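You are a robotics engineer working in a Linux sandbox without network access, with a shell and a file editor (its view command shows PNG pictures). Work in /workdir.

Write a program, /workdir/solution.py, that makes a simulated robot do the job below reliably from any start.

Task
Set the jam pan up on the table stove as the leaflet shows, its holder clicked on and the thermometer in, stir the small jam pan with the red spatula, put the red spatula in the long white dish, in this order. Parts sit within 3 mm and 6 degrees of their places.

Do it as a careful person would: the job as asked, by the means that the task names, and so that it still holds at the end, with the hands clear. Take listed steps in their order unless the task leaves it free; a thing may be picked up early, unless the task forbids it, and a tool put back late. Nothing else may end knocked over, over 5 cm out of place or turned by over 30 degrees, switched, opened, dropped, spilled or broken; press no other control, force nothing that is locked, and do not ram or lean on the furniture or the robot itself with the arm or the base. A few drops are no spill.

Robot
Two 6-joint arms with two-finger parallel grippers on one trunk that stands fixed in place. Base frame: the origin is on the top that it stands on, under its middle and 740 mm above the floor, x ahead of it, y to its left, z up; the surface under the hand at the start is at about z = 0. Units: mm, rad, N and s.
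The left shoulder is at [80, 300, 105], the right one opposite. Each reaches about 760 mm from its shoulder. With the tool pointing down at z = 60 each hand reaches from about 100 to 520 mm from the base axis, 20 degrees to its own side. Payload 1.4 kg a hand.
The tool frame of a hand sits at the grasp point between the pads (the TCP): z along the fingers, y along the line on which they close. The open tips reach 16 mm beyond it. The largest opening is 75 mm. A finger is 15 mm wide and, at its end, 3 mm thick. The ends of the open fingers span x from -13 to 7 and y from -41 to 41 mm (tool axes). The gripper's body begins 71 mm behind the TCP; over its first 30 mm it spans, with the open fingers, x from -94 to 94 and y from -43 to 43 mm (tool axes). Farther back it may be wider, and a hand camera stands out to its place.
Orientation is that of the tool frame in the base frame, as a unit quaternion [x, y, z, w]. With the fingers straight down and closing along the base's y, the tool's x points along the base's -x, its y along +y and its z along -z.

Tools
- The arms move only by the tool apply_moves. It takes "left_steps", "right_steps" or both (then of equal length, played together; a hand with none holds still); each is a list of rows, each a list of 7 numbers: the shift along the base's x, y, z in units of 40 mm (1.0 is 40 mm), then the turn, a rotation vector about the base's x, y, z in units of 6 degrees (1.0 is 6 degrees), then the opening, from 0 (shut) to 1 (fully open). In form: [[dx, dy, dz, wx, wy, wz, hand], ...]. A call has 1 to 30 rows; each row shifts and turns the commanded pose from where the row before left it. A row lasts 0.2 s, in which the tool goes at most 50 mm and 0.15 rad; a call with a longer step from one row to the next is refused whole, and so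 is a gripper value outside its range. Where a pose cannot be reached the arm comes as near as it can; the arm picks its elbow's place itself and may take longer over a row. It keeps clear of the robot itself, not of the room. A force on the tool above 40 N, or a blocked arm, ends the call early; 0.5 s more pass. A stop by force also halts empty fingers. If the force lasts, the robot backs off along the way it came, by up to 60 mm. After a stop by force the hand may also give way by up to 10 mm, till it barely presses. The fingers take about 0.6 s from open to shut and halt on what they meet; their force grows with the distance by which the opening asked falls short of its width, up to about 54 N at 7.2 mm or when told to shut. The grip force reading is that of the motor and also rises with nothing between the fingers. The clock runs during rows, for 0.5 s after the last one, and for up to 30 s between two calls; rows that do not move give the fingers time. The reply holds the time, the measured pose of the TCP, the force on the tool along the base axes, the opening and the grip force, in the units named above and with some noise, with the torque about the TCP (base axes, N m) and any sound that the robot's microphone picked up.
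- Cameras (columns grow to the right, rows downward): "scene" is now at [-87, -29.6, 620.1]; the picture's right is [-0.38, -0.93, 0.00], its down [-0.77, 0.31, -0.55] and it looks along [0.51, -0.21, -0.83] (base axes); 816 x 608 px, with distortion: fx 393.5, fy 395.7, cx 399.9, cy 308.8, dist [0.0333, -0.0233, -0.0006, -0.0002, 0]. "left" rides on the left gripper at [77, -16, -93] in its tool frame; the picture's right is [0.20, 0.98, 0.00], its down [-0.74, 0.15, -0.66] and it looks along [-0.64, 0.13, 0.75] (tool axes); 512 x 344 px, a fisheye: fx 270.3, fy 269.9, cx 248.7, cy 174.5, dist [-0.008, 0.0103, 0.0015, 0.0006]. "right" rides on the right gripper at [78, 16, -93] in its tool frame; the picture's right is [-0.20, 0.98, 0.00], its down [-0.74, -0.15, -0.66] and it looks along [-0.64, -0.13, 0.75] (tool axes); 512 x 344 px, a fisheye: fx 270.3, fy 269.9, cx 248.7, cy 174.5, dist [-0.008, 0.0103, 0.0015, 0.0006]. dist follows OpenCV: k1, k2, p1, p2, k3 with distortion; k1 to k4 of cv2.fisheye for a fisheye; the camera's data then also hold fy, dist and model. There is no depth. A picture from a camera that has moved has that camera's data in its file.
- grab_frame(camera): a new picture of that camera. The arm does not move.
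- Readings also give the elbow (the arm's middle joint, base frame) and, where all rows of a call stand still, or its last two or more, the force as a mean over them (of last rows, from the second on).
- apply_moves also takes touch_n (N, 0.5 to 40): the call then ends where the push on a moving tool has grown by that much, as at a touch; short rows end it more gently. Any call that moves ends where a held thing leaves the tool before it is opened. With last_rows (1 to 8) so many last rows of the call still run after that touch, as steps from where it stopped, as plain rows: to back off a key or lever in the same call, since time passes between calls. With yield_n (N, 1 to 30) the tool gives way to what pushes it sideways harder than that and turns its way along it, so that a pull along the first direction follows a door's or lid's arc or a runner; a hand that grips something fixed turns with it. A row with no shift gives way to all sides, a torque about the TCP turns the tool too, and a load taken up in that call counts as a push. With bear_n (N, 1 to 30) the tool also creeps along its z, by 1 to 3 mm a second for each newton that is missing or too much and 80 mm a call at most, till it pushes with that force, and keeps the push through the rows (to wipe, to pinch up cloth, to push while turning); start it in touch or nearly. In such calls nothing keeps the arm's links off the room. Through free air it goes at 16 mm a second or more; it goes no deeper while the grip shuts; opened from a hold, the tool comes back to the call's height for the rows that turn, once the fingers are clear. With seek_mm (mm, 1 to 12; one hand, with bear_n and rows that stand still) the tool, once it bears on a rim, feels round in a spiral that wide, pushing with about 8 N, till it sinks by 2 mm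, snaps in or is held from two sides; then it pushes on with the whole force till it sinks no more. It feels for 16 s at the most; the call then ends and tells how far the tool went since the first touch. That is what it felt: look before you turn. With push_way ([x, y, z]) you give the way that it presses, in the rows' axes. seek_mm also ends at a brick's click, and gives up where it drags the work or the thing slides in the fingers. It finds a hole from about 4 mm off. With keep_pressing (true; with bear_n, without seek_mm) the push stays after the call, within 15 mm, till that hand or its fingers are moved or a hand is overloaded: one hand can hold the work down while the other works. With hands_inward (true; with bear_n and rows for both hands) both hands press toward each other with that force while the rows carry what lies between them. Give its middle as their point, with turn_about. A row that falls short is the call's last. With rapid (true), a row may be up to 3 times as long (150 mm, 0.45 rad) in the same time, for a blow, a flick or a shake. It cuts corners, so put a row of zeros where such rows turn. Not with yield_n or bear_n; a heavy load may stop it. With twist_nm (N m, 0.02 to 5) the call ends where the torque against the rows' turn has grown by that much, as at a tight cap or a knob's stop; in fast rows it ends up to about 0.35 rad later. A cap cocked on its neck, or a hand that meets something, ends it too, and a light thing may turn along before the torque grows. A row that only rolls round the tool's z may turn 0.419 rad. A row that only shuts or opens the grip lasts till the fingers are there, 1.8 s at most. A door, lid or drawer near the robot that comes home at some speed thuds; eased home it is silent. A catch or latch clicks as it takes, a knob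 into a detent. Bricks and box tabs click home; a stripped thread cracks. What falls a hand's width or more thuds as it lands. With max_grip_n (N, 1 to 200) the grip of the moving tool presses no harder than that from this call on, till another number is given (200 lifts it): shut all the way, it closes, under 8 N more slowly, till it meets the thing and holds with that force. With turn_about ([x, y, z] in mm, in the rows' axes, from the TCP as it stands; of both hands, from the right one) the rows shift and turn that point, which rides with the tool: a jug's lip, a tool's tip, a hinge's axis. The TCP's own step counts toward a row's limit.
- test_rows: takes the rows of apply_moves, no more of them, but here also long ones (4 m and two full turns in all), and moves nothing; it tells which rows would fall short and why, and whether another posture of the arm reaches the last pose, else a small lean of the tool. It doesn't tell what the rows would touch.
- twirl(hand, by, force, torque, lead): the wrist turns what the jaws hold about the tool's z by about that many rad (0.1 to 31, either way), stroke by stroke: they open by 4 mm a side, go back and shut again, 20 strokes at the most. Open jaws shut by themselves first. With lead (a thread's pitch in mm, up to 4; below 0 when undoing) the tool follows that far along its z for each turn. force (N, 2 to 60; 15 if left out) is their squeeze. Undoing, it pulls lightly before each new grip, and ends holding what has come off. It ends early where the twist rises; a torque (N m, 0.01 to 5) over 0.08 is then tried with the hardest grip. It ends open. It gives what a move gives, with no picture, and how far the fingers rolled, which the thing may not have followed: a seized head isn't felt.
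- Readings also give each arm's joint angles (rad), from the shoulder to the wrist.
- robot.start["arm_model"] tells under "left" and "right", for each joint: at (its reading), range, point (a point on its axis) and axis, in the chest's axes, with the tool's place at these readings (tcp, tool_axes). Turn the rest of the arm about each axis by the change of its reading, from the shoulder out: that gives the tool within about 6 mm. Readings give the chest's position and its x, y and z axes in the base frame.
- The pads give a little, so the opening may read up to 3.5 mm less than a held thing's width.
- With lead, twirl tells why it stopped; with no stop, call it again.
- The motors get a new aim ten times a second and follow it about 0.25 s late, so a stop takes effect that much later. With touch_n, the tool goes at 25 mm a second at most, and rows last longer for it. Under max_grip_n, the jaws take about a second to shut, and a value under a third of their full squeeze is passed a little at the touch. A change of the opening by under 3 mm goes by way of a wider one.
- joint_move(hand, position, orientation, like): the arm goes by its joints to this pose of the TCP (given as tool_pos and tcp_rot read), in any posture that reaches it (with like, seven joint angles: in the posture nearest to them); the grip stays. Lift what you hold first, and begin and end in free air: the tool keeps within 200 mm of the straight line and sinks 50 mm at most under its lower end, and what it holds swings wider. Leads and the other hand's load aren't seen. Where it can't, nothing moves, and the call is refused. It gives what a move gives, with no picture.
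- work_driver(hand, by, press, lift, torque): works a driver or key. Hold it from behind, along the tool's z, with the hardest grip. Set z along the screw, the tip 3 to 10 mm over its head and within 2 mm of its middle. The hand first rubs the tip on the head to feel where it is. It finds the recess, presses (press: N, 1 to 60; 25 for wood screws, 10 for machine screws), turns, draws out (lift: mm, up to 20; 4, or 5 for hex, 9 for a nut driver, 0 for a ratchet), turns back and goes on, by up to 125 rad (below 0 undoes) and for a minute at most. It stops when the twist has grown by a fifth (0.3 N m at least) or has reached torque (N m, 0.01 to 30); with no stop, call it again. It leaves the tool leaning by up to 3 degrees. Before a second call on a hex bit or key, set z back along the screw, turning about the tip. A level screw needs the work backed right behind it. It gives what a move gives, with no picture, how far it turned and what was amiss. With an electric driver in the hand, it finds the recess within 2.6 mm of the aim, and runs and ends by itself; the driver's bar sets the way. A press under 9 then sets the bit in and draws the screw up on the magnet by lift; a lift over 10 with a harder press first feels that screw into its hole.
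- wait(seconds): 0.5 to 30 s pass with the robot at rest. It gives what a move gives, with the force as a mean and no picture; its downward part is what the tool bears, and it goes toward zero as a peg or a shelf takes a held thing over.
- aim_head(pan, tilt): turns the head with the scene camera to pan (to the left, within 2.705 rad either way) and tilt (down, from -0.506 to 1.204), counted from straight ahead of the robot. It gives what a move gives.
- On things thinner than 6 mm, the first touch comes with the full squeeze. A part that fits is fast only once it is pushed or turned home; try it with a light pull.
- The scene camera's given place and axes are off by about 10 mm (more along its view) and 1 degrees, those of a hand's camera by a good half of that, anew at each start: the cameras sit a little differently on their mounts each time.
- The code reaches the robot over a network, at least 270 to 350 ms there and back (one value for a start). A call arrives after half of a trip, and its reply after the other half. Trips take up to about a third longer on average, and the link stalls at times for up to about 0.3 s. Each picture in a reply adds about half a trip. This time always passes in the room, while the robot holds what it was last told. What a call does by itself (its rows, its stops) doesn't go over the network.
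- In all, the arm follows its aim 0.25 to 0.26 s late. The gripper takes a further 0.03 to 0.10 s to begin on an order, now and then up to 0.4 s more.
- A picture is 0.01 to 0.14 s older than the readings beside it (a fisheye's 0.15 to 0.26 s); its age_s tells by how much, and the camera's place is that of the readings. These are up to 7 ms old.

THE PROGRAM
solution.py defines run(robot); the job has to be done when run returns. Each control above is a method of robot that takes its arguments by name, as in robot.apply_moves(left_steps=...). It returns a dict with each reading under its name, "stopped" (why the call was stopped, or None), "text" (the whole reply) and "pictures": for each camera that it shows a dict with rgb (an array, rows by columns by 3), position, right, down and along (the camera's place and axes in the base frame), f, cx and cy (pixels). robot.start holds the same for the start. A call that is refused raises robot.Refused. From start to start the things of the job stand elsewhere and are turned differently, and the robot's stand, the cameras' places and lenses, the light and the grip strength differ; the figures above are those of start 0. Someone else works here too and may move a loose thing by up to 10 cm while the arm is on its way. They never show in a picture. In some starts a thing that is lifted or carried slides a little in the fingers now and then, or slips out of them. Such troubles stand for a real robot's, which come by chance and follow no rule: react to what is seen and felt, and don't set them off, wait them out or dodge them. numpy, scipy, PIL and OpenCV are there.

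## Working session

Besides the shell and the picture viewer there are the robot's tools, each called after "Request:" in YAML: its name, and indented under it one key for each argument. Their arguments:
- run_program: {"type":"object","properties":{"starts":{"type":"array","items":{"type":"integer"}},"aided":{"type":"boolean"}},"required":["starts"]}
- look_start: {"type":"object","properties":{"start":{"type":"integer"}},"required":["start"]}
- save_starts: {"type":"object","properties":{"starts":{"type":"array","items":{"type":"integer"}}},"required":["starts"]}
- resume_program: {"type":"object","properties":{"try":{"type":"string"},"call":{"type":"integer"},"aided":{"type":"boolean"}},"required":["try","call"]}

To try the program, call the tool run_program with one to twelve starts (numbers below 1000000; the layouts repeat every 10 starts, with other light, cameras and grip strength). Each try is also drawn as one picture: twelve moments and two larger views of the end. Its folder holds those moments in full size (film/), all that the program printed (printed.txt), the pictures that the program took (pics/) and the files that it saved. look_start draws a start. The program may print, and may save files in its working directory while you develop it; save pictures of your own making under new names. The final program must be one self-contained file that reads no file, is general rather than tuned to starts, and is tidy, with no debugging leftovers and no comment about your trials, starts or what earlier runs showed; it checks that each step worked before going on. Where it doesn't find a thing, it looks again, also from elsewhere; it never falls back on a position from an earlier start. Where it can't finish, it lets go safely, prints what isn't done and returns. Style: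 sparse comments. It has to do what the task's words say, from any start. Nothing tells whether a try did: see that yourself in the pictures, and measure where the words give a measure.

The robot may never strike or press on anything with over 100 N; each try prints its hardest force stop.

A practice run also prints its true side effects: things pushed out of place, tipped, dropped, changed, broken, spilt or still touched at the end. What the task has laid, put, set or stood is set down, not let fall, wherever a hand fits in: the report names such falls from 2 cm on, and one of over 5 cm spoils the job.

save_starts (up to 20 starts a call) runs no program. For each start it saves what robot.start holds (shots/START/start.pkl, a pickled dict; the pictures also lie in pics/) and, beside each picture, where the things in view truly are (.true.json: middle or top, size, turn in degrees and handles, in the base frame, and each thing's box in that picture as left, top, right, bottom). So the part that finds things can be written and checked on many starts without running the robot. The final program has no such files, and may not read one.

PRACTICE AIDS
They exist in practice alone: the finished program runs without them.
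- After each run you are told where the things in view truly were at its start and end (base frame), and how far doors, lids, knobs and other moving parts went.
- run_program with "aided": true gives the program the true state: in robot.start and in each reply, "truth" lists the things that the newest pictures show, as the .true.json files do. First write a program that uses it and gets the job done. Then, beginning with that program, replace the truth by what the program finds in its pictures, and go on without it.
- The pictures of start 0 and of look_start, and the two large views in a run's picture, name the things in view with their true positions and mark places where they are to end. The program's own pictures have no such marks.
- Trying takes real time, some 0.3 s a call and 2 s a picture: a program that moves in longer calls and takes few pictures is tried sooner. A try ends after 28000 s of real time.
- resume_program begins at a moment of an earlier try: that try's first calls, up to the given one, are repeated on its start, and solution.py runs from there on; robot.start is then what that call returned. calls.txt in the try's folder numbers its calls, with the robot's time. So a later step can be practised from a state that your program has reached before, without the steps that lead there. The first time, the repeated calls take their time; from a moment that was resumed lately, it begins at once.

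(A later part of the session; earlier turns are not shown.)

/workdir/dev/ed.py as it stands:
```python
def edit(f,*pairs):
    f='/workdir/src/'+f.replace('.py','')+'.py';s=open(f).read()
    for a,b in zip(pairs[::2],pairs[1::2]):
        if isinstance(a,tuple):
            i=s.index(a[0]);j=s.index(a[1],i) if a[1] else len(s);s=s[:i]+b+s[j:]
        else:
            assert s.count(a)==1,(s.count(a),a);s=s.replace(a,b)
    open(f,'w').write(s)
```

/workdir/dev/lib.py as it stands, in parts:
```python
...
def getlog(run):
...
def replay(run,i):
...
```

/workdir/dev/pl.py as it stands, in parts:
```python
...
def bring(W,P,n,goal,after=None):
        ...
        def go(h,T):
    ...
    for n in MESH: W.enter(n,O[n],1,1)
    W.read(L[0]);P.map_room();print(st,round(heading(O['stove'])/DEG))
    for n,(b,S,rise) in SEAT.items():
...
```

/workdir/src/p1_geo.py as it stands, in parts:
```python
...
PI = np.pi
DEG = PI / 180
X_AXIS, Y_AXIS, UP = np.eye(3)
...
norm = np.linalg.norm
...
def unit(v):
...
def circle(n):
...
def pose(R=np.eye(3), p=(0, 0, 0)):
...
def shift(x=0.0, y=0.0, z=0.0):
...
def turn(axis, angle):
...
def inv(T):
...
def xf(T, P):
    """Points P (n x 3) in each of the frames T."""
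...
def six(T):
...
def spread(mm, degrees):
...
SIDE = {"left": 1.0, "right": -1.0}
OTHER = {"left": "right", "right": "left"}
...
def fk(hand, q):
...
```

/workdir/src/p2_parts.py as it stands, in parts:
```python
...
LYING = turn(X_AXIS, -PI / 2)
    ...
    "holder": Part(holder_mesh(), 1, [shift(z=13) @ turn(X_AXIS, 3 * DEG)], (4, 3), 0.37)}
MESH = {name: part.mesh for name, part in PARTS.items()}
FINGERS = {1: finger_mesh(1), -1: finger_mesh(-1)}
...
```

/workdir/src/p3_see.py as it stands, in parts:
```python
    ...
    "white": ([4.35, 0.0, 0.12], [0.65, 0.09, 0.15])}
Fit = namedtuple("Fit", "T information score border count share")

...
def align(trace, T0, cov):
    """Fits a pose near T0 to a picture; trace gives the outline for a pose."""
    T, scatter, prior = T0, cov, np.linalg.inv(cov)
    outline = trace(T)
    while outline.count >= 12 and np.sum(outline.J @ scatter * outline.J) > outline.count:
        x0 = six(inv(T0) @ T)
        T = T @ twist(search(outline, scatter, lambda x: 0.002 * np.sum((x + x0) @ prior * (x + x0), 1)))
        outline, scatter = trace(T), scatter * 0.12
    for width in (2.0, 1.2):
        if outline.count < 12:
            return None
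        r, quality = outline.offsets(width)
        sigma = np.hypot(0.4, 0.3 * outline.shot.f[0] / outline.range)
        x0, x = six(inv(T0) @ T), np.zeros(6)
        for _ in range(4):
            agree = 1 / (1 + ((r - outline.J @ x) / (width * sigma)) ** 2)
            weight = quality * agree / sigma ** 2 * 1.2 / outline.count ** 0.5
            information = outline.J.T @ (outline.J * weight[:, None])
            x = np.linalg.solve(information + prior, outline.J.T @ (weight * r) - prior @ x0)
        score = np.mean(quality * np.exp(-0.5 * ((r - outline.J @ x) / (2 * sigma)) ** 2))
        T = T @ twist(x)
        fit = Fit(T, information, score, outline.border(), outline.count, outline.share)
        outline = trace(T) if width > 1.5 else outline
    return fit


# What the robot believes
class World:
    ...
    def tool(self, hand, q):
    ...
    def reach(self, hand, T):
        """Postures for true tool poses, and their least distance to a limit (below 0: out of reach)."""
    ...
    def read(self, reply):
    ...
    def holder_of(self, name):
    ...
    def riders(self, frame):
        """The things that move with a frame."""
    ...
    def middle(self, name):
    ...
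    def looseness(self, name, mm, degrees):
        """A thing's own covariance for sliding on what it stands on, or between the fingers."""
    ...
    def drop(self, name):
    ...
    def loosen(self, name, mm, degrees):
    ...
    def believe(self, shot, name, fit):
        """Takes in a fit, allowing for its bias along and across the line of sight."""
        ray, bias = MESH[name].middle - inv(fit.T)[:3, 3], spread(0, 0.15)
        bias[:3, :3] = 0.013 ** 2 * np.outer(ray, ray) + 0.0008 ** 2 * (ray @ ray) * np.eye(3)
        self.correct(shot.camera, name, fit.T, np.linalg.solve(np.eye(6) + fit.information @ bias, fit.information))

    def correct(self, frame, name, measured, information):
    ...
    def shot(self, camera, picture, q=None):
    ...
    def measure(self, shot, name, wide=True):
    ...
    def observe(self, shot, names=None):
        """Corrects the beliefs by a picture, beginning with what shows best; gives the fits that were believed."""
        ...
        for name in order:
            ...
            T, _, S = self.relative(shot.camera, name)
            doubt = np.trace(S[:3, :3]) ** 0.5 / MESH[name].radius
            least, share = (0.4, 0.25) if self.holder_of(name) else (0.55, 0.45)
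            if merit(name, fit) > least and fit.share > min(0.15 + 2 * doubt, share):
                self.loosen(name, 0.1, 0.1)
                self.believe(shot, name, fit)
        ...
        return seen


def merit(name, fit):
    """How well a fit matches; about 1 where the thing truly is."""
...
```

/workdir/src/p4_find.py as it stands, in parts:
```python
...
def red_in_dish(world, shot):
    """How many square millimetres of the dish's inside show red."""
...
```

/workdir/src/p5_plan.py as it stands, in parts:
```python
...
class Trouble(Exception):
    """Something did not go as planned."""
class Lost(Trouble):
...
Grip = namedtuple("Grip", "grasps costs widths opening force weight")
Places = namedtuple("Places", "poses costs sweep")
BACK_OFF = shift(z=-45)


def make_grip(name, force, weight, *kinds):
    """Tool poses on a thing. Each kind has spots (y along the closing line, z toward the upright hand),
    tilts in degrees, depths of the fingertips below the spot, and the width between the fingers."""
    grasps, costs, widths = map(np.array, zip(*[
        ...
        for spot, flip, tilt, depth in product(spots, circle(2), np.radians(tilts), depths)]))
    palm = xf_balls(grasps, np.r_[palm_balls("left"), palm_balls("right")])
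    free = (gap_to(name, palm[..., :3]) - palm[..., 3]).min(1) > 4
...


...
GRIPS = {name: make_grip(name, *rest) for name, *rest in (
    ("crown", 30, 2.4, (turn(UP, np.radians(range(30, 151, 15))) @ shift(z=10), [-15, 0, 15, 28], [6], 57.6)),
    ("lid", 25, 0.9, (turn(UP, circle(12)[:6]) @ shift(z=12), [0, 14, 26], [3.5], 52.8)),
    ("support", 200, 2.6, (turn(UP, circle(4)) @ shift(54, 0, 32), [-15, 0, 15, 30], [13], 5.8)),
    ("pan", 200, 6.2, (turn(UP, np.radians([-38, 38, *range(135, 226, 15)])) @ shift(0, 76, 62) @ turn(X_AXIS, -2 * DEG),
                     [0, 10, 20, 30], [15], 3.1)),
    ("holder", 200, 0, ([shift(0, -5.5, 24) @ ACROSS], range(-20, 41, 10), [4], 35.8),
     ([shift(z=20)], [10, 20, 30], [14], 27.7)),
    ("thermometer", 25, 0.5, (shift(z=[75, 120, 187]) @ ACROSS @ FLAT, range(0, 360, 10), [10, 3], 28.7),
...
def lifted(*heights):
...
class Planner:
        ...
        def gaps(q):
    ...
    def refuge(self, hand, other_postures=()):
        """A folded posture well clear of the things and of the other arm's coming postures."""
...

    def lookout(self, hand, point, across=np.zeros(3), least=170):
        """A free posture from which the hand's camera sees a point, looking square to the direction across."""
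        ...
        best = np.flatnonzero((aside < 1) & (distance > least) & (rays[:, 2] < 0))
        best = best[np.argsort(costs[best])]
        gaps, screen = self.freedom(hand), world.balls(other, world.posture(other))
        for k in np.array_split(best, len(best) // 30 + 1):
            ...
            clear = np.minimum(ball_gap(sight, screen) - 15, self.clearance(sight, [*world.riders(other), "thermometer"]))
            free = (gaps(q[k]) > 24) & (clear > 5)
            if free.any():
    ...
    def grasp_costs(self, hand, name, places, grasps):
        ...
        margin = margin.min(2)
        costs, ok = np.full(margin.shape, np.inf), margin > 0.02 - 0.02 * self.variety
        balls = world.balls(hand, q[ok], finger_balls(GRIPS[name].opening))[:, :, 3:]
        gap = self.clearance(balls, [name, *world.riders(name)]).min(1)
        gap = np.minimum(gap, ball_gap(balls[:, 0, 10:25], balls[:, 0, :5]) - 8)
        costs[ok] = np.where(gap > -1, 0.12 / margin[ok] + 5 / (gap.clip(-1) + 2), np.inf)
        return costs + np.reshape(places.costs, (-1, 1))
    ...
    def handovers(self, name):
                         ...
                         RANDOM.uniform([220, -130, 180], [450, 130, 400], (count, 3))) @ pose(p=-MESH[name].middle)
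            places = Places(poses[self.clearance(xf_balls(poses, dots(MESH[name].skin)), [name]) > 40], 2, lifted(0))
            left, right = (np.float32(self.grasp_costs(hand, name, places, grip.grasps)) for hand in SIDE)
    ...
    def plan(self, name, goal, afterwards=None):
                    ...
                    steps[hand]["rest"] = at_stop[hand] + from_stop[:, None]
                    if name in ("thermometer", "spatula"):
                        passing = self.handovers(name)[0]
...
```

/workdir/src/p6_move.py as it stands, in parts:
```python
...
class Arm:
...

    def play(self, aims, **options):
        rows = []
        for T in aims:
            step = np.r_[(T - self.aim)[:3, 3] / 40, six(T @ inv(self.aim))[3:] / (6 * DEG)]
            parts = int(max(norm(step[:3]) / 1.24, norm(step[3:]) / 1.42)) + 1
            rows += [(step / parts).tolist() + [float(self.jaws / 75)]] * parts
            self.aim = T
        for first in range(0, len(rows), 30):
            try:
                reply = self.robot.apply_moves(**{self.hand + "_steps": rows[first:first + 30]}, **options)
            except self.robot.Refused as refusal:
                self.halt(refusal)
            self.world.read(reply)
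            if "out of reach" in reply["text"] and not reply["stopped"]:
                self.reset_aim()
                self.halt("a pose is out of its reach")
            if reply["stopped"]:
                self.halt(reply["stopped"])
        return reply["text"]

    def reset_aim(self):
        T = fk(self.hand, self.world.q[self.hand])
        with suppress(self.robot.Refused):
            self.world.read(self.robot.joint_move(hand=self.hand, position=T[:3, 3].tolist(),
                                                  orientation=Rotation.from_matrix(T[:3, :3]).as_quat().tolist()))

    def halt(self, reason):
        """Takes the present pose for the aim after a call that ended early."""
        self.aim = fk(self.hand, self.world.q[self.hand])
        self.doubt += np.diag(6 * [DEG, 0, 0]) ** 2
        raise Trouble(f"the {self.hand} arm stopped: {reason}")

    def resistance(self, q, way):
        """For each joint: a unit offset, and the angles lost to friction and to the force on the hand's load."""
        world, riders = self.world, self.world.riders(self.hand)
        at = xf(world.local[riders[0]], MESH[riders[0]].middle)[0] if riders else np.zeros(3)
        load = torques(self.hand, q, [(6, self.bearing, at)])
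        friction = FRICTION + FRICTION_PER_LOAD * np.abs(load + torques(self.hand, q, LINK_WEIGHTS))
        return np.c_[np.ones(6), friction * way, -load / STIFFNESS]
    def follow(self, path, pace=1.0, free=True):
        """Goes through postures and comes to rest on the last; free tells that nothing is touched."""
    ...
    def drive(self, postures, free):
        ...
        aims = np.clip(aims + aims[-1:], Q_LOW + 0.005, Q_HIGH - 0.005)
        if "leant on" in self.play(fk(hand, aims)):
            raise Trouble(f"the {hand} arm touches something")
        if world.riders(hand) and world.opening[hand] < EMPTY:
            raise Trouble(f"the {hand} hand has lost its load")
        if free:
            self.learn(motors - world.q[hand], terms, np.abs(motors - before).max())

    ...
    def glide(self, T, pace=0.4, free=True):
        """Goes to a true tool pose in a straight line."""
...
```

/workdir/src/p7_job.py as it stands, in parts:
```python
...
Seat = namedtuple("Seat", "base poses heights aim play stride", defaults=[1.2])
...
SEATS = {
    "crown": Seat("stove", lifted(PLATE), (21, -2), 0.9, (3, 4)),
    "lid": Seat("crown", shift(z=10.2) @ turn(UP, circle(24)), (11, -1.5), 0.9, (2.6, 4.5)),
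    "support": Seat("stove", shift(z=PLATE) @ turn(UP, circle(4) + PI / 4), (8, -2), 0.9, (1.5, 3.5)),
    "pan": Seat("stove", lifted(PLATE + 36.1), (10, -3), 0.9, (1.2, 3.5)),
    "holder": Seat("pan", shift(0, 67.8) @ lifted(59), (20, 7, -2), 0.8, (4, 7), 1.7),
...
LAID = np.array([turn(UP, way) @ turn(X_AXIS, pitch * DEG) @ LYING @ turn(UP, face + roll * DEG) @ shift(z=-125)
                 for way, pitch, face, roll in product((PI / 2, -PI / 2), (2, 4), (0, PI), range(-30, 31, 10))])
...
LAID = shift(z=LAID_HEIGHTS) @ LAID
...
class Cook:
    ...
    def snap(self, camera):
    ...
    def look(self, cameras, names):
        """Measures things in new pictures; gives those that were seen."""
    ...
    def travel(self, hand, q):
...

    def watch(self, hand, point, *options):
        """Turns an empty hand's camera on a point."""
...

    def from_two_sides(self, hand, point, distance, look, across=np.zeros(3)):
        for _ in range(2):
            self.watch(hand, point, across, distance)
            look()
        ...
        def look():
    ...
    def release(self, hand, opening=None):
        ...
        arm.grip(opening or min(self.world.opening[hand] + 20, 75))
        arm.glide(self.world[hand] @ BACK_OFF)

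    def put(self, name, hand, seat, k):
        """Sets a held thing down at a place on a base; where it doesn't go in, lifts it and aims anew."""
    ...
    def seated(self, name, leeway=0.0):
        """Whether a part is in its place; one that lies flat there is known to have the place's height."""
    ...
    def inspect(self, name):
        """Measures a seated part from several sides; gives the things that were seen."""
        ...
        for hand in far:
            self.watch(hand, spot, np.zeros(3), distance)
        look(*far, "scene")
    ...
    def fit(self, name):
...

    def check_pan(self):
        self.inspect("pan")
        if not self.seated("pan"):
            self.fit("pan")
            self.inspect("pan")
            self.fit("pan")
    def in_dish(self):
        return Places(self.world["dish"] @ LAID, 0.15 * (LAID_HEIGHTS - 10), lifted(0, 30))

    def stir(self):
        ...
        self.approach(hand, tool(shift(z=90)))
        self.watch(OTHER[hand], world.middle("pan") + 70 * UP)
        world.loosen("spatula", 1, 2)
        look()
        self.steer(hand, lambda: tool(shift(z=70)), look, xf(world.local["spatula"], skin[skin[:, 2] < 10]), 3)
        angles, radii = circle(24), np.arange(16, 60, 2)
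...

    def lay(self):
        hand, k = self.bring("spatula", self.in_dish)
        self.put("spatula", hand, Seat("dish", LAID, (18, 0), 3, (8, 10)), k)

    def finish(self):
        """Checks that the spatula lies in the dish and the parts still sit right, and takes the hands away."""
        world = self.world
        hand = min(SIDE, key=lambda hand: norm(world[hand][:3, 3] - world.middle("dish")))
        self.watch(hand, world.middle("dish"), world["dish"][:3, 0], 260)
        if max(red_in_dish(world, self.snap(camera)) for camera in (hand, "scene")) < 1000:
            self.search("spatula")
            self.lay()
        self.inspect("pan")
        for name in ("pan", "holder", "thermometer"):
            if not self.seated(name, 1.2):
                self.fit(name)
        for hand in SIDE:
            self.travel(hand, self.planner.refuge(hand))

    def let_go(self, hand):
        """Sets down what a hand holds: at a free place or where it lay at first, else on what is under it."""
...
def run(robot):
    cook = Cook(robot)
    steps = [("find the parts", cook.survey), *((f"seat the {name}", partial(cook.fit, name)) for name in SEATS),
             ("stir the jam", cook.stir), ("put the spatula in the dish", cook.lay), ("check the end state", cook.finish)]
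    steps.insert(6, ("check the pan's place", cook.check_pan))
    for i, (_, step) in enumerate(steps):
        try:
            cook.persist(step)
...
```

```bash
cd /workdir/dev; grep -n "^Fit" ../src/p3_see.py; cat > e.py <<'E'
from ed import edit
edit('p2_parts','MESH = {name','LONG = ("thermometer", "spatula")\nMESH = {name')
edit('p3_see',
'count share")','count share centre")',
'outline.count, outline.share)','outline.count, outline.share, outline.P.mean(0))',
('        ray, bias = MESH[name].middle','        self.correct(shot.camera'),
'''        ray, bias = (fit.centre if name in LONG else MESH[name].middle) - inv(fit.T)[:3, 3], spread(0, 0.15)
        bias[:3, :3] = 0.013 ** 2 * np.outer(ray, ray) + 0.0008 ** 2 * (ray @ ray) * np.eye(3)
        if name in LONG:
            axis, unseen = unit(np.cross(ray, UP)), 1.1 - fit.share
            for mode in (np.r_[0.08 * ray, 0, 0, 0], 0.2 * np.r_[np.cross(fit.centre, axis), axis]):
                bias += unseen ** 2 * np.outer(mode, mode)
''',
('        snug = ','        return fit\n\n    def observe'),
'''        hand = self.holder_of(name)
        snug = self.parent[name] in ("pan", "holder") or hand and (
            MESH[name].radius < 50 or name in LONG and shot.camera.startswith(hand))
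        if wide and not snug and fit and fit.share > 0.3 and merit(name, fit) < 0.95:
            other = align(trace, T, 2 * S + self.looseness(name, 7, 5))
            if merit(name, other) > max(merit(name, fit) + 0.13, 0.55) and other.share > 0.3:
                return other
''',
('            doubt = np.trace','                self.loosen(name, 0.1'),
'''            doubt = np.trace(S[:3, :3]) ** 0.5
            least, share = (0.4, 0.25) if self.holder_of(name) else (np.interp(doubt, (3, 6), (0.42, 0.55)), 0.45)
            if merit(name, fit) > least and fit.share > min(0.15 + 2 * doubt / MESH[name].radius, share):
''')
edit('p5_plan',
'"poses costs sweep")','"poses costs sweep slant", defaults=[0.55])',
'def make_grip(name, force, weight, *kinds):','Pinch = namedtuple("Pinch", "spots tilts depths width aside", defaults=[0])\n\n\ndef make_grip(name, force, weight, *kinds):',
'BACK_OFF = shift(z=-45)\n\n\nPinch','BACK_OFF = shift(z=-45)\nPinch',
('    tilts in degrees, depths','    palm = xf_balls'),
'''    tilts in degrees, depths of the fingertips below the spot, the width between the fingers and how far aside they go."""
    grasps, costs, widths = map(np.array, zip(*[
        (spot @ turn(UP, flip) @ shift(kind.aside) @ turn(Y_AXIS, PI - tilt) @ shift(depth / 7, 0, depth - 15),
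         1.5 * np.sin(tilt) ** 2 + 2 * (depth != kind.depths[0]) + rank, kind.width)
        for rank, kind in enumerate(Pinch(*kind) for kind in kinds)
        for spot, flip, tilt, depth in product(kind.spots, circle(2), np.radians(kind.tilts), kind.depths)]))
''',
'''range(-20, 41, 10), [4], 35.8),
     ([shift(z=20)], [10, 20, 30], [14], 27.7))''','''range(-20, 51, 10), [4], 35.8),
     ([shift(z=25)], [10, 20, 30], [3], 27.7, -8))''',
'''margin > 0.02 - 0.02 * self.variety
''','''margin > 0.02 - 0.02 * self.variety
        ok &= np.abs(tools[:, :, 0, 2, 1]) <= places.slant
''',
'0.12 / margin[ok] +','0.12 / margin[ok].clip(0.015) +',
'> 40], 2, lifted(0))','> 40], 2, lifted(0), 1)',
'if name in ("thermometer", "spatula"):','if name in LONG:',
'across=np.zeros(3), least=170):','across, least, room):',
'''        best = best[np.argsort(costs[best])]
''','''        usual, margin = world.reach(hand, world.tool(hand, q[best]))
        best = best[(margin > 0.12) & (norm(usual - q[best], axis=1) < 0.01)]
        best = best[np.argsort(costs[best])]
''',
'(gaps(q[k]) > 24)','(gaps(q[k]) > room)')
edit('p6_move',
('    def play(self','    def resistance'),
'''    def play(self, aims, **options):
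        """Sends a row of aims; tells whether the arm took them all."""
        rows = []
        for T in aims:
            step = np.r_[(T - self.aim)[:3, 3] / 40, six(T @ inv(self.aim))[3:] / (6 * DEG)]
            parts = int(max(norm(step[:3]) / 1.24, norm(step[3:]) / 1.42)) + 1
            rows += [(step / parts).tolist() + [float(self.jaws / 75)]] * parts
            self.aim = T
        for first in range(0, len(rows), 30):
            try:
                reply = self.robot.apply_moves(**{self.hand + "_steps": rows[first:first + 30]}, **options)
            except self.robot.Refused:
                self.reset_aim()
                return False
            self.world.read(reply)
            if reply["stopped"]:
                self.adopt_pose()
                raise Trouble(f"the {self.hand} arm {reply['stopped']}")
            if "out of reach" in reply["text"]:
                self.reset_aim()
                return False
            if "leant on" in reply["text"] and not options:
                self.reset_aim()
                raise Trouble(f"the {self.hand} arm touches something")
        return True

    def reset_aim(self):
        T = fk(self.hand, self.world.q[self.hand])
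        with suppress(self.robot.Refused):
            self.world.read(self.robot.joint_move(hand=self.hand, position=T[:3, 3].tolist(),
                                                  orientation=Rotation.from_matrix(T[:3, :3]).as_quat().tolist()))
        self.adopt_pose()

    def adopt_pose(self):
        self.aim = fk(self.hand, self.world.q[self.hand])
        self.doubt += np.diag(6 * [DEG, 0, 0]) ** 2

''',
'''        if "leant on" in self.play(fk(hand, aims)):
            raise Trouble(f"the {hand} arm touches something")
''','''        arrived = self.play(fk(hand, aims))
        if not arrived and np.abs(motors - world.q[hand]).max() > 0.15:
            raise Trouble(f"the {hand} arm falls short of its aim")
''',
'        if free:\n','        if free and arrived:\n')
edit('p7_job',
('    def watch(self','    def from_two_sides'),
'''    def watch(self, hand, point, distance=170, across=np.zeros(3)):
        """Turns an empty hand's camera on a point, if there is a way to do so."""
        if not self.world.riders(hand):
            self.arms[hand].jaws = 75
            for room in (24, 35, 50):
                try:
                    route = self.planner.route(hand, self.planner.lookout(hand, point, across, distance, room))
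                except Trouble:
                    continue
                return self.arms[hand].follow(route)

''',
'self.watch(hand, point, across, distance)','self.watch(hand, point, distance, across)',
'self.watch(hand, spot, np.zeros(3), distance)','self.watch(hand, spot, distance)',
'''        arm.glide(self.world[hand] @ BACK_OFF)

    def put''','''        ways = lifted(0, 0, 30, 45) @ self.world[hand] @ lifted(-45, -32, -20, 0)
        arm.glide(ways[np.argmax(self.world.reach(hand, ways)[1] > -0.03)])

    def put''',
'''    def check_pan(self):
        self.inspect("pan")
        if not self.seated("pan"):''','''    def check_pan(self, leeway=0.0):
        self.inspect("pan")
        if not self.seated("pan", leeway):''',
'''            self.fit("pan")
    def in_dish''','''            self.fit("pan")
        if not self.world.clicked:
            self.fit("holder")

    def in_dish''',
'''        self.watch(OTHER[hand], world.middle("pan") + 70 * UP)
        world.loosen("spatula", 1, 2)
        look()
''','''        world.loosen("spatula", 1, 1)
        self.from_two_sides(OTHER[hand], world.middle("pan") + 100 * UP, 220, look, world["spatula"][:3, :2] @ [0.7, 0.7])
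''',
('    def lay(self','    def let_go'),
'''    def lay(self):
        world = self.world
        if not self.lies_in_dish():
            hand, k = self.bring("spatula", self.in_dish)
            self.put("spatula", hand, Seat("dish", LAID, (18, 0), 3, (8, 10)), k)
        hand = min(SIDE, key=lambda hand: norm(world[hand][:3, 3] - world.middle("dish")))
        self.watch(hand, world.middle("dish"), 260, world["dish"][:3, 0])
        if max(red_in_dish(world, self.snap(camera)) for camera in (hand, "scene")) < 1000:
            world.drop("spatula")
            raise Lost("spatula")

    def lies_in_dish(self):
        ends = xf(inv(self.world["dish"]) @ self.world["spatula"], MESH["spatula"].middle * [[0.1], [1.9]])
        return not self.world.holder_of("spatula") and (np.abs(ends) < [140, 40, 45]).all()

    def withdraw(self):
        for hand in SIDE:
            self.travel(hand, self.planner.refuge(hand))

''',
('    steps = [("find','    for i, (_, step)'),
'''    steps = [("find the parts", cook.survey), *((f"seat the {name}", partial(cook.fit, name)) for name in SEATS),
             ("stir the jam", cook.stir), ("put the spatula in the dish", cook.lay),
             ("check the end state", partial(cook.check_pan, 1.2)), ("take the hands away", cook.withdraw)]
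    steps.insert(6, ("check the pan's place", cook.check_pan))
''')
E
python e.py; sed -i 's/W.read(L\[0\])/W.read(dict(L[0],text=""))/' pl.py; cat > t.py <<'E'
from lib import *
g=GRIPS['holder']
for G in g.grasps[g.widths<30][:3]: print(G[:3,0],xf(G,np.array([[7,0,14.8],[-5.8,0,14.8]]))[:,::2].round(1).tolist())
for d in sorted(glob.glob('/workdir/runs/01[6-9]_*')):
    run=os.path.basename(d);L=getlog(run)['obs']
    I=[i for i,o in enumerate(L) if o['world']['parent'].get('spatula')=='dish' and 'names' not in o][:2];out=[]
    for i in I:
        L[i]['world'].setdefault('fallen',set());W,sh,o=replay(run,i);n='spatula'
        T=W.local[n];T=min((pose(p=np.r_[xf(T,MESH[n].middle)[0,:2],8.5])@turn(UP,w)@LYING@shift(z=-125) for w in (PI/2,-PI/2)),key=lambda K:norm((K-T)[:3,3]))
        W.local[n]=T;W.loosen(n,5,2);f=W.measure(sh,n,False)
        out.append('red %d '%red_in_dish(W,sh)+('m%.2f s%.2f b%.2f sh%.2f'%(merit(n,f),f.score,f.border,f.share) if f else '--'))
    if out: print(run,out)
E
python t.py; python pl.py "range(10)" 2>&1 | grep -E "^[0-9]|FAIL|NOWAY|Error|line|pass|rest" | awk '/^[0-9]/{printf "\n%s:",$1;next} /FAIL|NOWAY|Error|line/{printf " <%s>",$0;next} {printf " %s-%s",substr($1,1,4),$2}'
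```

```text
9:Fit = namedtuple("Fit", "T information score border count share")
[-0.98  0.   -0.17] [[-14.8, 21.0], [-2.2, 23.2]]
[-0.94  0.   -0.34] [[-14.0, 19.8], [-2.0, 24.2]]
[-0.87  0.   -0.5 ] [[-13.0, 18.9], [-1.9, 25.3]]
016_start1 ['red 2700 --', 'red 1775 --']
016_start4 ['red 2175 --', 'red 0 --']
017_start3 ['red 2675 --', 'red 1800 --']
017_start6 ['red 2375 --', 'red 0 --']
017_start8 ['red 2575 --', 'red 175 --']
018_start12 ['red 2775 --', 'red 1325 --']
018_start15 ['red 2050 --', 'red 2725 --']
018_start16 ['red 2450 --', 'red 675 --']
018_start17 ['red 2525 --', 'red 0 --']
018_start19 ['red 2725 --', 'red 0 --']
019_start20 ['red 2625 --', 'red 2425 --']
019_start22 ['red 2775 --', 'red 1975 --']
019_start28 ['red 1200 --', 'red 1400 --']
019_start34 ['red 600 --', 'red 550 --']

0: hold-rest ther-pass spat-pass spat-pass
1: hold-rest ther-pass
2: hold-rest ther-pass ther-pass spat-pass spat-pass
3: hold-rest ther-pass
4: ther-pass spat-pass spat-pass
5: hold-rest ther-pass ther-pass
6: ther-pass ther-pass spat-pass spat-pass
7: hold-rest ther-pass spat-pass spat-pass
8: pan-rest ther-pass spat-pass spat-pass
9: ther-pass ther-pass spat-pass spat-pass
```

```bash
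cd /workdir && ls && wc -l src/* && cat src/p7_job.py
```

```text
dev
pics
runs
shots
solution.py
src
start0
tmp
  206 src/p1_geo.py
  180 src/p2_parts.py
  448 src/p3_see.py
  151 src/p4_find.py
  308 src/p5_plan.py
  128 src/p6_move.py
  447 src/p7_job.py
 1868 total
# The job

CAMERAS = ("scene", *SIDE)
LANDMARKS = ("stove", "support", "pan")
SURVEY = np.radians([(-20, -18, 98, 80, 95, 20), (5, -10, 90, 80, 90, 0), (30, -18, 98, 80, 85, -20)])
# base: what a place is on; heights: the stages in which a thing goes down into it, the last one beyond it;
# aim: how near it has to be before that; play: how far aside and how much higher it may come to rest;
# stride: how far aside the next try is aimed where it doesn't go in.
Seat = namedtuple("Seat", "base poses heights aim play stride", defaults=[1.2])
GROPING = np.array([(0, 0), (1, 0), (-1, 0), (0, 0.7), (0, -0.7), (2, 0), (-2, 0)])
SEATS = {
    "crown": Seat("stove", lifted(PLATE), (21, -2), 0.9, (3, 4)),
    "lid": Seat("crown", shift(z=10.2) @ turn(UP, circle(24)), (11, -1.5), 0.9, (2.6, 4.5)),
    "support": Seat("stove", shift(z=PLATE) @ turn(UP, circle(4) + PI / 4), (8, -2), 0.9, (1.5, 3.5)),
    "pan": Seat("stove", lifted(PLATE + 36.1), (10, -3), 0.9, (1.2, 3.5)),
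    "holder": Seat("pan", shift(0, 67.8) @ lifted(59), (20, 7, -2), 0.8, (4, 7), 1.7),
    "thermometer": Seat("holder", shift(0, -6.35, -54.7) @ turn(UP, circle(2)), (90, 68, -1), 1.1, (5, 5), 3.5)}
UPRIGHT = shift(0, -5, 10) @ turn(UP, circle(24))
LAID = np.array([turn(UP, way) @ turn(X_AXIS, pitch * DEG) @ LYING @ turn(UP, face + roll * DEG) @ shift(z=-125)
                 for way, pitch, face, roll in product((PI / 2, -PI / 2), (2, 4), (0, PI), range(-30, 31, 10))])
LAID_HEIGHTS = DISH_FLOOR + 1.5 - xf(LAID, MESH["spatula"].corners)[..., 2].min(1)
LAID = shift(z=LAID_HEIGHTS) @ LAID


def apart(A, B, points, weights=(1, 1, 1)):
    return norm((xf(A, points) - xf(B, points)) * weights, axis=-1).max(-1)


class Cook:
    def __init__(self, robot):
        self.robot, self.world = robot, World(robot.start)
        self.planner = Planner(self.world)
        self.arms = {hand: Arm(robot, self.world, hand) for hand in SIDE}

    def picture(self, camera):
        return self.robot.grab_frame(camera=camera)["pictures"][camera]

    def snap(self, camera):
        return self.world.shot(camera, self.picture(camera))

    def look(self, cameras, names):
        """Measures things in new pictures; gives those that were seen."""
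        return {name for camera in cameras for name in self.world.observe(self.snap(camera), names)}

    def travel(self, hand, q):
        self.arms[hand].follow(self.planner.route(hand, q), 0.45 if "pan" in self.world.riders(hand) else 1)

    def approach(self, hand, T):
        """Brings a hand to a pose; the other one makes room."""
        world, planner, other = self.world, self.planner, OTHER[hand]
        q = planner.within_limits(hand, world.reach(hand, T)[0])
        way = np.linspace(world.posture(hand), q, 7)[1:]
        if not world.riders(other) and planner.freedom(other, way)(world.posture(other)[None])[0] < 25:
            self.travel(other, planner.refuge(other, way))
        self.travel(hand, q)

    def watch(self, hand, point, distance=170, across=np.zeros(3)):
        """Turns an empty hand's camera on a point, if there is a way to do so."""
        if not self.world.riders(hand):
            self.arms[hand].jaws = 75
            for room in (24, 35, 50):
                try:
                    route = self.planner.route(hand, self.planner.lookout(hand, point, across, distance, room))
                except Trouble:
                    continue
                return self.arms[hand].follow(route)

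    def from_two_sides(self, hand, point, distance, look, across=np.zeros(3)):
        for _ in range(2):
            self.watch(hand, point, distance, across)
            look()
            across = unit((point - self.world[hand + " camera"][:3, 3]) * [1, 1, 0])

    def survey(self):
        world, views = self.world, []
        for hand, arm in self.arms.items():
            arm.glide(shift(z=25) @ world[hand], free=False)
        for posture in SURVEY:
            for hand in SIDE:
                self.travel(hand, posture)
            views += [(camera, self.picture(camera), dict(world.q)) for camera in CAMERAS]
        for camera in CAMERAS:
            pictures = [picture for source, picture, _ in views if source == camera]
            world.gains[camera] = white_balance(pictures)
            if camera in SIDE:
                world.find_mount(camera, pictures)
        shots = [world.shot(*view) for view in views]
        for name in list(MESH)[:5]:
            locate(world, shots[::3], name, PARTS[name].rests)
        for shot in shots:
            world.observe(world.recall(shot))
        for name in MESH:
            if name not in world.local:
                locate(world, shots, name, PARTS[name].rests)
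        review(world, shots, MESH)
        for name in MESH:
            if name not in world.local:
                self.search(name)
        self.planner.map_room()

    def search(self, name):
        """Looks for a thing, first near where it was, then from other places and everywhere."""
        world, shots = self.world, []
        former = {name: world[name]} if name in world.local else {}
        near = world.middle(name) * [1, 1, 0] if former else None
        rests = PARTS[name].rests
        if name in world.fallen:
            rests = [shift(z=-3 - xf(rest, MESH[name].skin)[:, 2].min()) @ rest for rest in rests]
        for attempt in range(5):
            near = near if attempt < 3 else None
            for hand in SIDE:
                if attempt and not world.riders(hand):
                    point = [380, 300 * SIDE[hand] + RANDOM.uniform(-350, 350), 0] if near is None else near
                    self.watch(hand, point + RANDOM.normal(0, 30, 3) + 100 * UP)
            shots = shots[-3:] + [self.snap(camera) for camera in CAMERAS]
            if locate(world, shots, name, rests, near):
                return review(world, shots, [name], former)
        raise Trouble(f"the {name} is nowhere to be seen")

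    def recover(self, trouble):
        """Gets the hands free after a mishap, and finds what has gone astray."""
        world = self.world
        lost = {trouble.name} if isinstance(trouble, Lost) else set()
        self.planner.meetings.clear()
        self.planner.variety += 0.7
        for hand, arm in self.arms.items():
            for name in world.riders(hand)[:1]:
                arm.grip(0, GRIPS[name].force)
                if world.opening[hand] < EMPTY:
                    world.drop(name)
                    arm.bearing = 0
                    arm.grip(75)
                    lost.add(name)
                elif name in lost:
                    world.loosen(name, 6, 12)
                    self.look([hand, "scene", OTHER[hand]], [name])
                    lost.remove(name)
        for name in lost:
            if world.parent[name]:
                self.search("stove")
                if name in self.inspect(name):
                    continue
                world.drop(name)
            self.search(name)
        self.planner.map_room()

    def persist(self, step):
        self.planner.variety = 0.0
        for attempt in range(6):
            try:
                if attempt:
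                    self.recover(last)
                return step()
            except Exception as trouble:
                last = trouble
        raise last

    def steer(self, hand, target, look, points, tolerance, weights=(1, 1, 1)):
        """Moves and looks by turns till points on the tool are where a target pose has them."""
        def error():
            return apart(self.world[hand], target(), points, weights)

        for attempt in range(5):
            for trial in range(4):
                if error() > 4:
                    self.arms[hand].glide(target())
                elif error() > tolerance * (0.85 + 0.15 * (attempt + trial)):
                    self.arms[hand].nudge(target())
            look()
            if error() < tolerance * (1.25 + 0.2 * attempt):
                return
        raise Trouble(f"the {hand} hand does not settle")

    def sight(self, names, cameras, helpers=()):
        """Looks with some cameras, and with the others too till all named things have been seen."""
        missing = set(names) - self.look(cameras, [*names, *helpers])
        for camera in CAMERAS:
            if missing and camera not in cameras:
                missing -= self.look([camera], [*names, *helpers])
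        if missing:
            raise Lost(min(missing, key=names.index))

    def take(self, name, hand, k):
        world, arm, grip = self.world, self.arms[hand], GRIPS[name]
        giver, tips = world.holder_of(name), np.array([(0, -20, 12), (0, 20, 12)])

        def look():
            before = target(0)()
            self.sight([name], [hand])
            if apart(before, target(0)(), tips) > 12:
                arm.glide(world[hand] @ BACK_OFF)
                raise Trouble(f"the {name} has moved between the fingers")

        def target(back):
            return lambda: world[name] @ grip.grasps[k] @ shift(z=-back)

        arm.jaws = min(grip.widths[k] + 22, 75)
        self.approach(hand, target(55)())
        self.sight([name], [hand])
        if apart(world[hand], target(55)(), tips) > 30:
            return
        self.steer(hand, target(25), look, tips, 2.5)
        self.steer(hand, target(0), look, tips, 1.2)
        arm.grip(0, grip.force)
        if abs(world.opening[hand] + 0.5 - grip.widths[k]) > 4.5 or world.opening[hand] < EMPTY:
            self.release(hand, grip.opening)
            raise Trouble(f"the fingers missed the {name}")
        world.attach(name, hand, 1.5, 2)
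        world.fallen.discard(name)
        if giver:
            self.release(giver)
        else:
            lifts = lifted(*range(30, 130, 10))
            room = self.planner.clearance(xf_balls(lifts @ world[name], dots(MESH[name].skin)), world.riders(hand))
            arm.bearing = grip.weight
            arm.glide(lifts[np.argmax(room > 8)] @ world[hand], 0.3)
        world.loosen(name, 1, 2)
        self.sight([name], [hand])

    def release(self, hand, opening=None):
        arm = self.arms[hand]
        arm.bearing = 0
        arm.grip(opening or min(self.world.opening[hand] + 20, 75))
        ways = lifted(0, 0, 30, 45) @ self.world[hand] @ lifted(-45, -32, -20, 0)
        arm.glide(ways[np.argmax(self.world.reach(hand, ways)[1] > -0.03)])

    def put(self, name, hand, seat, k):
        """Sets a held thing down at a place on a base; where it doesn't go in, lifts it and aims anew."""
        world, arm, other, base, place = self.world, self.arms[hand], OTHER[hand], seat.base, seat.poses[k]
        heights = xf(place, MESH[name].skin)[:, 2]
        foot = MESH[name].skin[heights < heights.min() + 12]
        watched = base and name in ("pan", "holder", "thermometer")

        def look(wanted=()):
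            if base == "dish":
                self.sight([base], [hand])
            else:
                world.loosen(name, 0.2, 0.2)
                self.sight([*wanted, base or name], SIDE if watched else [hand], [name, *LANDMARKS] if base else [])

        def target(height):
            return shift(*drift + offset, height) @ world[base] @ place @ inv(world.local[name])

        drift, offset, rise, misses = np.zeros(2), np.zeros(2), seat.heights[0], 0
        self.approach(hand, target(rise + 15))
        world.clicked &= name != "holder"
        world.loosen(name, 1, 1)
        if watched:
            self.look(["scene"], [name, base, *LANDMARKS])
            self.from_two_sides(other, world.middle(base) + 25 * UP, 150 + 0.8 * MESH[base].radius,
                                partial(look, [name]), world[base][:3, 0])
        else:
            look([name])
        u, v = unit((world[base] @ place - world[(other if watched else hand) + " camera"])[:2, 3])
        for attempt in range(len(GROPING)):
            offset = seat.stride * GROPING[misses] @ [[u, v], [-v, u]]
            self.steer(hand, partial(target, rise), look, xf(world.local[name], foot), seat.aim, (1, 1, 0.4))
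            for height in seat.heights[1:]:
                arm.glide(target(height), 0.25, False)
                world.loosen(name, 0.5, 0.5)
                look()
                error = self.misfit(name, world[base] @ place)
                blocked = error[2] > (height + 4.5 if height > 0 else seat.play[1])
                if blocked:
                    break
            if name == "holder" and world.clicked or not blocked and norm(error[:2] - offset) < seat.play[0] * (1 + 0.2 * attempt):
                break
            if blocked:
                misses += 1
            else:
                drift -= 0.4 * error[:2].clip(-2, 2)
            arm.glide(shift(z=rise - error[2]) @ world[hand], 0.3, False)
        else:
            raise Trouble(f"the {name} does not go down into its place")
        if base == "pan":
            self.click(arm, target(seat.heights[-1]))
        world.attach(name, base, 0.7, 1)
        self.release(hand)
        look([name])

    def click(self, arm, T):
        """Presses harder and harder till the holder snaps on, and a little inward, so that the pan doesn't tip."""
        world, start = self.world, self.world[arm.hand]
        inward, lean = -world["pan"][:2, 1], np.zeros(2)
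        for newtons in (5, 8, 10, 12, 14, 16, 18, 21, 24):
            if not world.clicked:
                arm.bearing = -newtons
                arm.glide(shift(*lean + 0.12 * newtons * inward) @ T, free=False)
                lean += 0.7 * (start - world[arm.hand])[:2, 3]
        arm.bearing = -2
        arm.glide(shift(z=-2) @ start, free=False)
        if not world.clicked:
            arm.bearing = 0
            arm.glide(shift(z=20) @ start, free=False)
            raise Trouble("the holder does not click on")

    def misfit(self, name, place):
        """How far a thing's middle is from that of its place, and how it is turned against it, in the base's axes."""
        return np.r_[self.world.middle(name) - xf(place, MESH[name].middle)[0], six(self.world[name] @ inv(place))[3:]]

    def seated(self, name, leeway=0.0):
        """Whether a part is in its place; one that lies flat there is known to have the place's height."""
        world, seat = self.world, SEATS[name]
        if world.parent[name] != seat.base or name == "holder" and not world.clicked:
            return False
        place = min(seat.poses, key=lambda place: norm(place - world.local[name]))
        error = self.misfit(name, world[seat.base] @ place)
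        if seat.base in ("pan", "holder"):
            return norm(error[:3]) < (6.5 if name == "thermometer" else 4.5) + leeway and norm(error[3:]) < 6 * DEG
        if abs(error[2]) > 3.5 or norm(error[3:5]) * MESH[name].radius > 3:
            return False
        world.correct(seat.base, name, place, np.diag([0, 0, 5, 1e5, 1e5, 0]))
        error = self.misfit(name, world[seat.base] @ place)
        return norm(error[:2]) < (1.8 if name == "pan" else 2.5) + leeway and (name == "lid" or abs(error[5]) < 4 * DEG)

    def inspect(self, name):
        """Measures a seated part from several sides; gives the things that were seen."""
        world, seen = self.world, set()
        spot, distance = world.middle(name) + 15 * UP, 130 + 1.3 * MESH[name].radius
        near, *far = sorted((hand for hand in SIDE if not world.riders(hand)), key=lambda hand: -SIDE[hand] * spot[1])

        def look(*cameras):
            seen.update(self.look(cameras, [name, SEATS[name].base, *LANDMARKS, *world.riders(name)]))

        world.loosen(name, 1, 1)
        self.from_two_sides(near, spot, distance, partial(look, near))
        for hand in far:
            self.watch(hand, spot, distance)
        look(*far, "scene")
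        return seen

    def bring(self, name, goal, afterwards=None):
        """Takes a thing and changes grasps till a goal is in reach; gives the hand and the goal's index."""
        for _ in range(12):
            kind, hand, k, place = self.planner.plan(name, goal(), afterwards)
            if kind == "finish":
                return hand, k
            if kind == "take":
                self.take(name, hand, k)
            elif kind == "rest":
                self.put(name, hand, Seat(None, [place], (12, -3), 4, (10, 12)), 0)
            else:
                self.approach(hand, place @ inv(self.world.local[name]))
                self.take(name, OTHER[hand], k)
        raise Trouble(f"the {name} does not come into the right grasp")

    def fit(self, name):
        world, seat = self.world, SEATS[name]
        if not self.seated(name):
            hand, k = self.bring(name, lambda: Places(world[seat.base] @ seat.poses, 0, lifted(0, seat.heights[0] + 10)))
            self.put(name, hand, seat, k)
        if not self.seated(name) and name not in self.inspect(name):
            raise Lost(name)
        if not self.seated(name):
            raise Trouble(f"the {name} does not sit right")

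    def check_pan(self, leeway=0.0):
        self.inspect("pan")
        if not self.seated("pan", leeway):
            self.fit("pan")
            self.inspect("pan")
            self.fit("pan")
        if not self.world.clicked:
            self.fit("holder")

    def in_dish(self):
        return Places(self.world["dish"] @ LAID, 0.15 * (LAID_HEIGHTS - 10), lifted(0, 30))

    def stir(self):
        world, skin = self.world, MESH["spatula"].skin
        sweep = shift([30, -30, 0, 0, 0], [0, 0, 30, -30, 0], [0, 0, 0, 0, 90])
        hand, k = self.bring("spatula", lambda: Places(world["pan"] @ UPRIGHT, 0, sweep), self.in_dish())
        arm = self.arms[hand]

        def tool(offset):
            return world["pan"] @ offset @ UPRIGHT[k] @ inv(world.local["spatula"])

        def look():
            self.sight(["spatula", "pan"], [OTHER[hand], "scene"], ["stove"])

        self.approach(hand, tool(shift(z=90)))
        world.loosen("spatula", 1, 1)
        self.from_two_sides(OTHER[hand], world.middle("pan") + 100 * UP, 220, look, world["spatula"][:3, :2] @ [0.7, 0.7])
        self.steer(hand, lambda: tool(shift(z=70)), look, xf(world.local["spatula"], skin[skin[:, 2] < 10]), 3)
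        angles, radii = circle(24), np.arange(16, 60, 2)
        offsets = shift(np.outer(np.cos(angles), radii), np.outer(np.sin(angles), radii), 50)
        room = self.planner.clearance(xf_balls(world["pan"] @ offsets @ UPRIGHT[k], dots(skin)), ["spatula"])
        reach = gaussian_filter1d(1.0 * radii[np.argmin(room > 14, 1)], 1, mode="wrap")
        ring = tool(shift(reach * np.cos(angles), reach * np.sin(angles)))
        arm.glide(tool(shift()), free=False)
        arm.follow(np.tile(self.planner.within_limits(hand, world.reach(hand, ring)[0]), (6, 1)), 0.4, False)
        arm.glide(tool(shift()), free=False)
        arm.glide(tool(shift(z=90)))

    def lay(self):
        world = self.world
        if not self.lies_in_dish():
            hand, k = self.bring("spatula", self.in_dish)
            self.put("spatula", hand, Seat("dish", LAID, (18, 0), 3, (8, 10)), k)
        hand = min(SIDE, key=lambda hand: norm(world[hand][:3, 3] - world.middle("dish")))
        self.watch(hand, world.middle("dish"), 260, world["dish"][:3, 0])
        if max(red_in_dish(world, self.snap(camera)) for camera in (hand, "scene")) < 1000:
            world.drop("spatula")
            raise Lost("spatula")

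    def lies_in_dish(self):
        ends = xf(inv(self.world["dish"]) @ self.world["spatula"], MESH["spatula"].middle * [[0.1], [1.9]])
        return not self.world.holder_of("spatula") and (np.abs(ends) < [140, 40, 45]).all()

    def withdraw(self):
        for hand in SIDE:
            self.travel(hand, self.planner.refuge(hand))

    def let_go(self, hand):
        """Sets down what a hand holds: at a free place or where it lay at first, else on what is under it."""
        world, planner = self.world, self.planner
        name = world.riders(hand)[0]
        places = Places(np.r_[[planner.first[name]], planner.table_stops(name).poses], 0, lifted(0, 30))
        costs = planner.grasp_costs(hand, name, places, inv(world.local[name])[None])
        if np.isfinite(costs.min()):
            with suppress(Trouble):
                self.put(name, hand, Seat(None, places.poses, (20, -2), 3, (20, 20)), costs.argmin())
        if world.riders(hand):
            steps = lifted(*range(0, -400, -4))
            room = planner.clearance(xf_balls(steps @ world[hand], planner.carried(hand)), world.riders(hand))
            self.arms[hand].glide(steps[np.argmax(room < 3)] @ world[hand], free=False)
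            world.attach(name, None, 3, 3)
            self.release(hand)


def run(robot):
    cook = Cook(robot)
    steps = [("find the parts", cook.survey), *((f"seat the {name}", partial(cook.fit, name)) for name in SEATS),
             ("stir the jam", cook.stir), ("put the spatula in the dish", cook.lay),
             ("check the end state", partial(cook.check_pan, 1.2)), ("take the hands away", cook.withdraw)]
    steps.insert(6, ("check the pan's place", cook.check_pan))
    for i, (_, step) in enumerate(steps):
        try:
            cook.persist(step)
        except Exception as trouble:
            for hand in SIDE:
                if cook.world.riders(hand):
                    with suppress(Trouble):
                        cook.let_go(hand)
            print(f"Stopped because {trouble}. Not done: {', '.join(words for words, _ in steps[i:])}.")
            return
    print("Done: the stove is set up, the jam is stirred and the spatula lies in the dish.")
```

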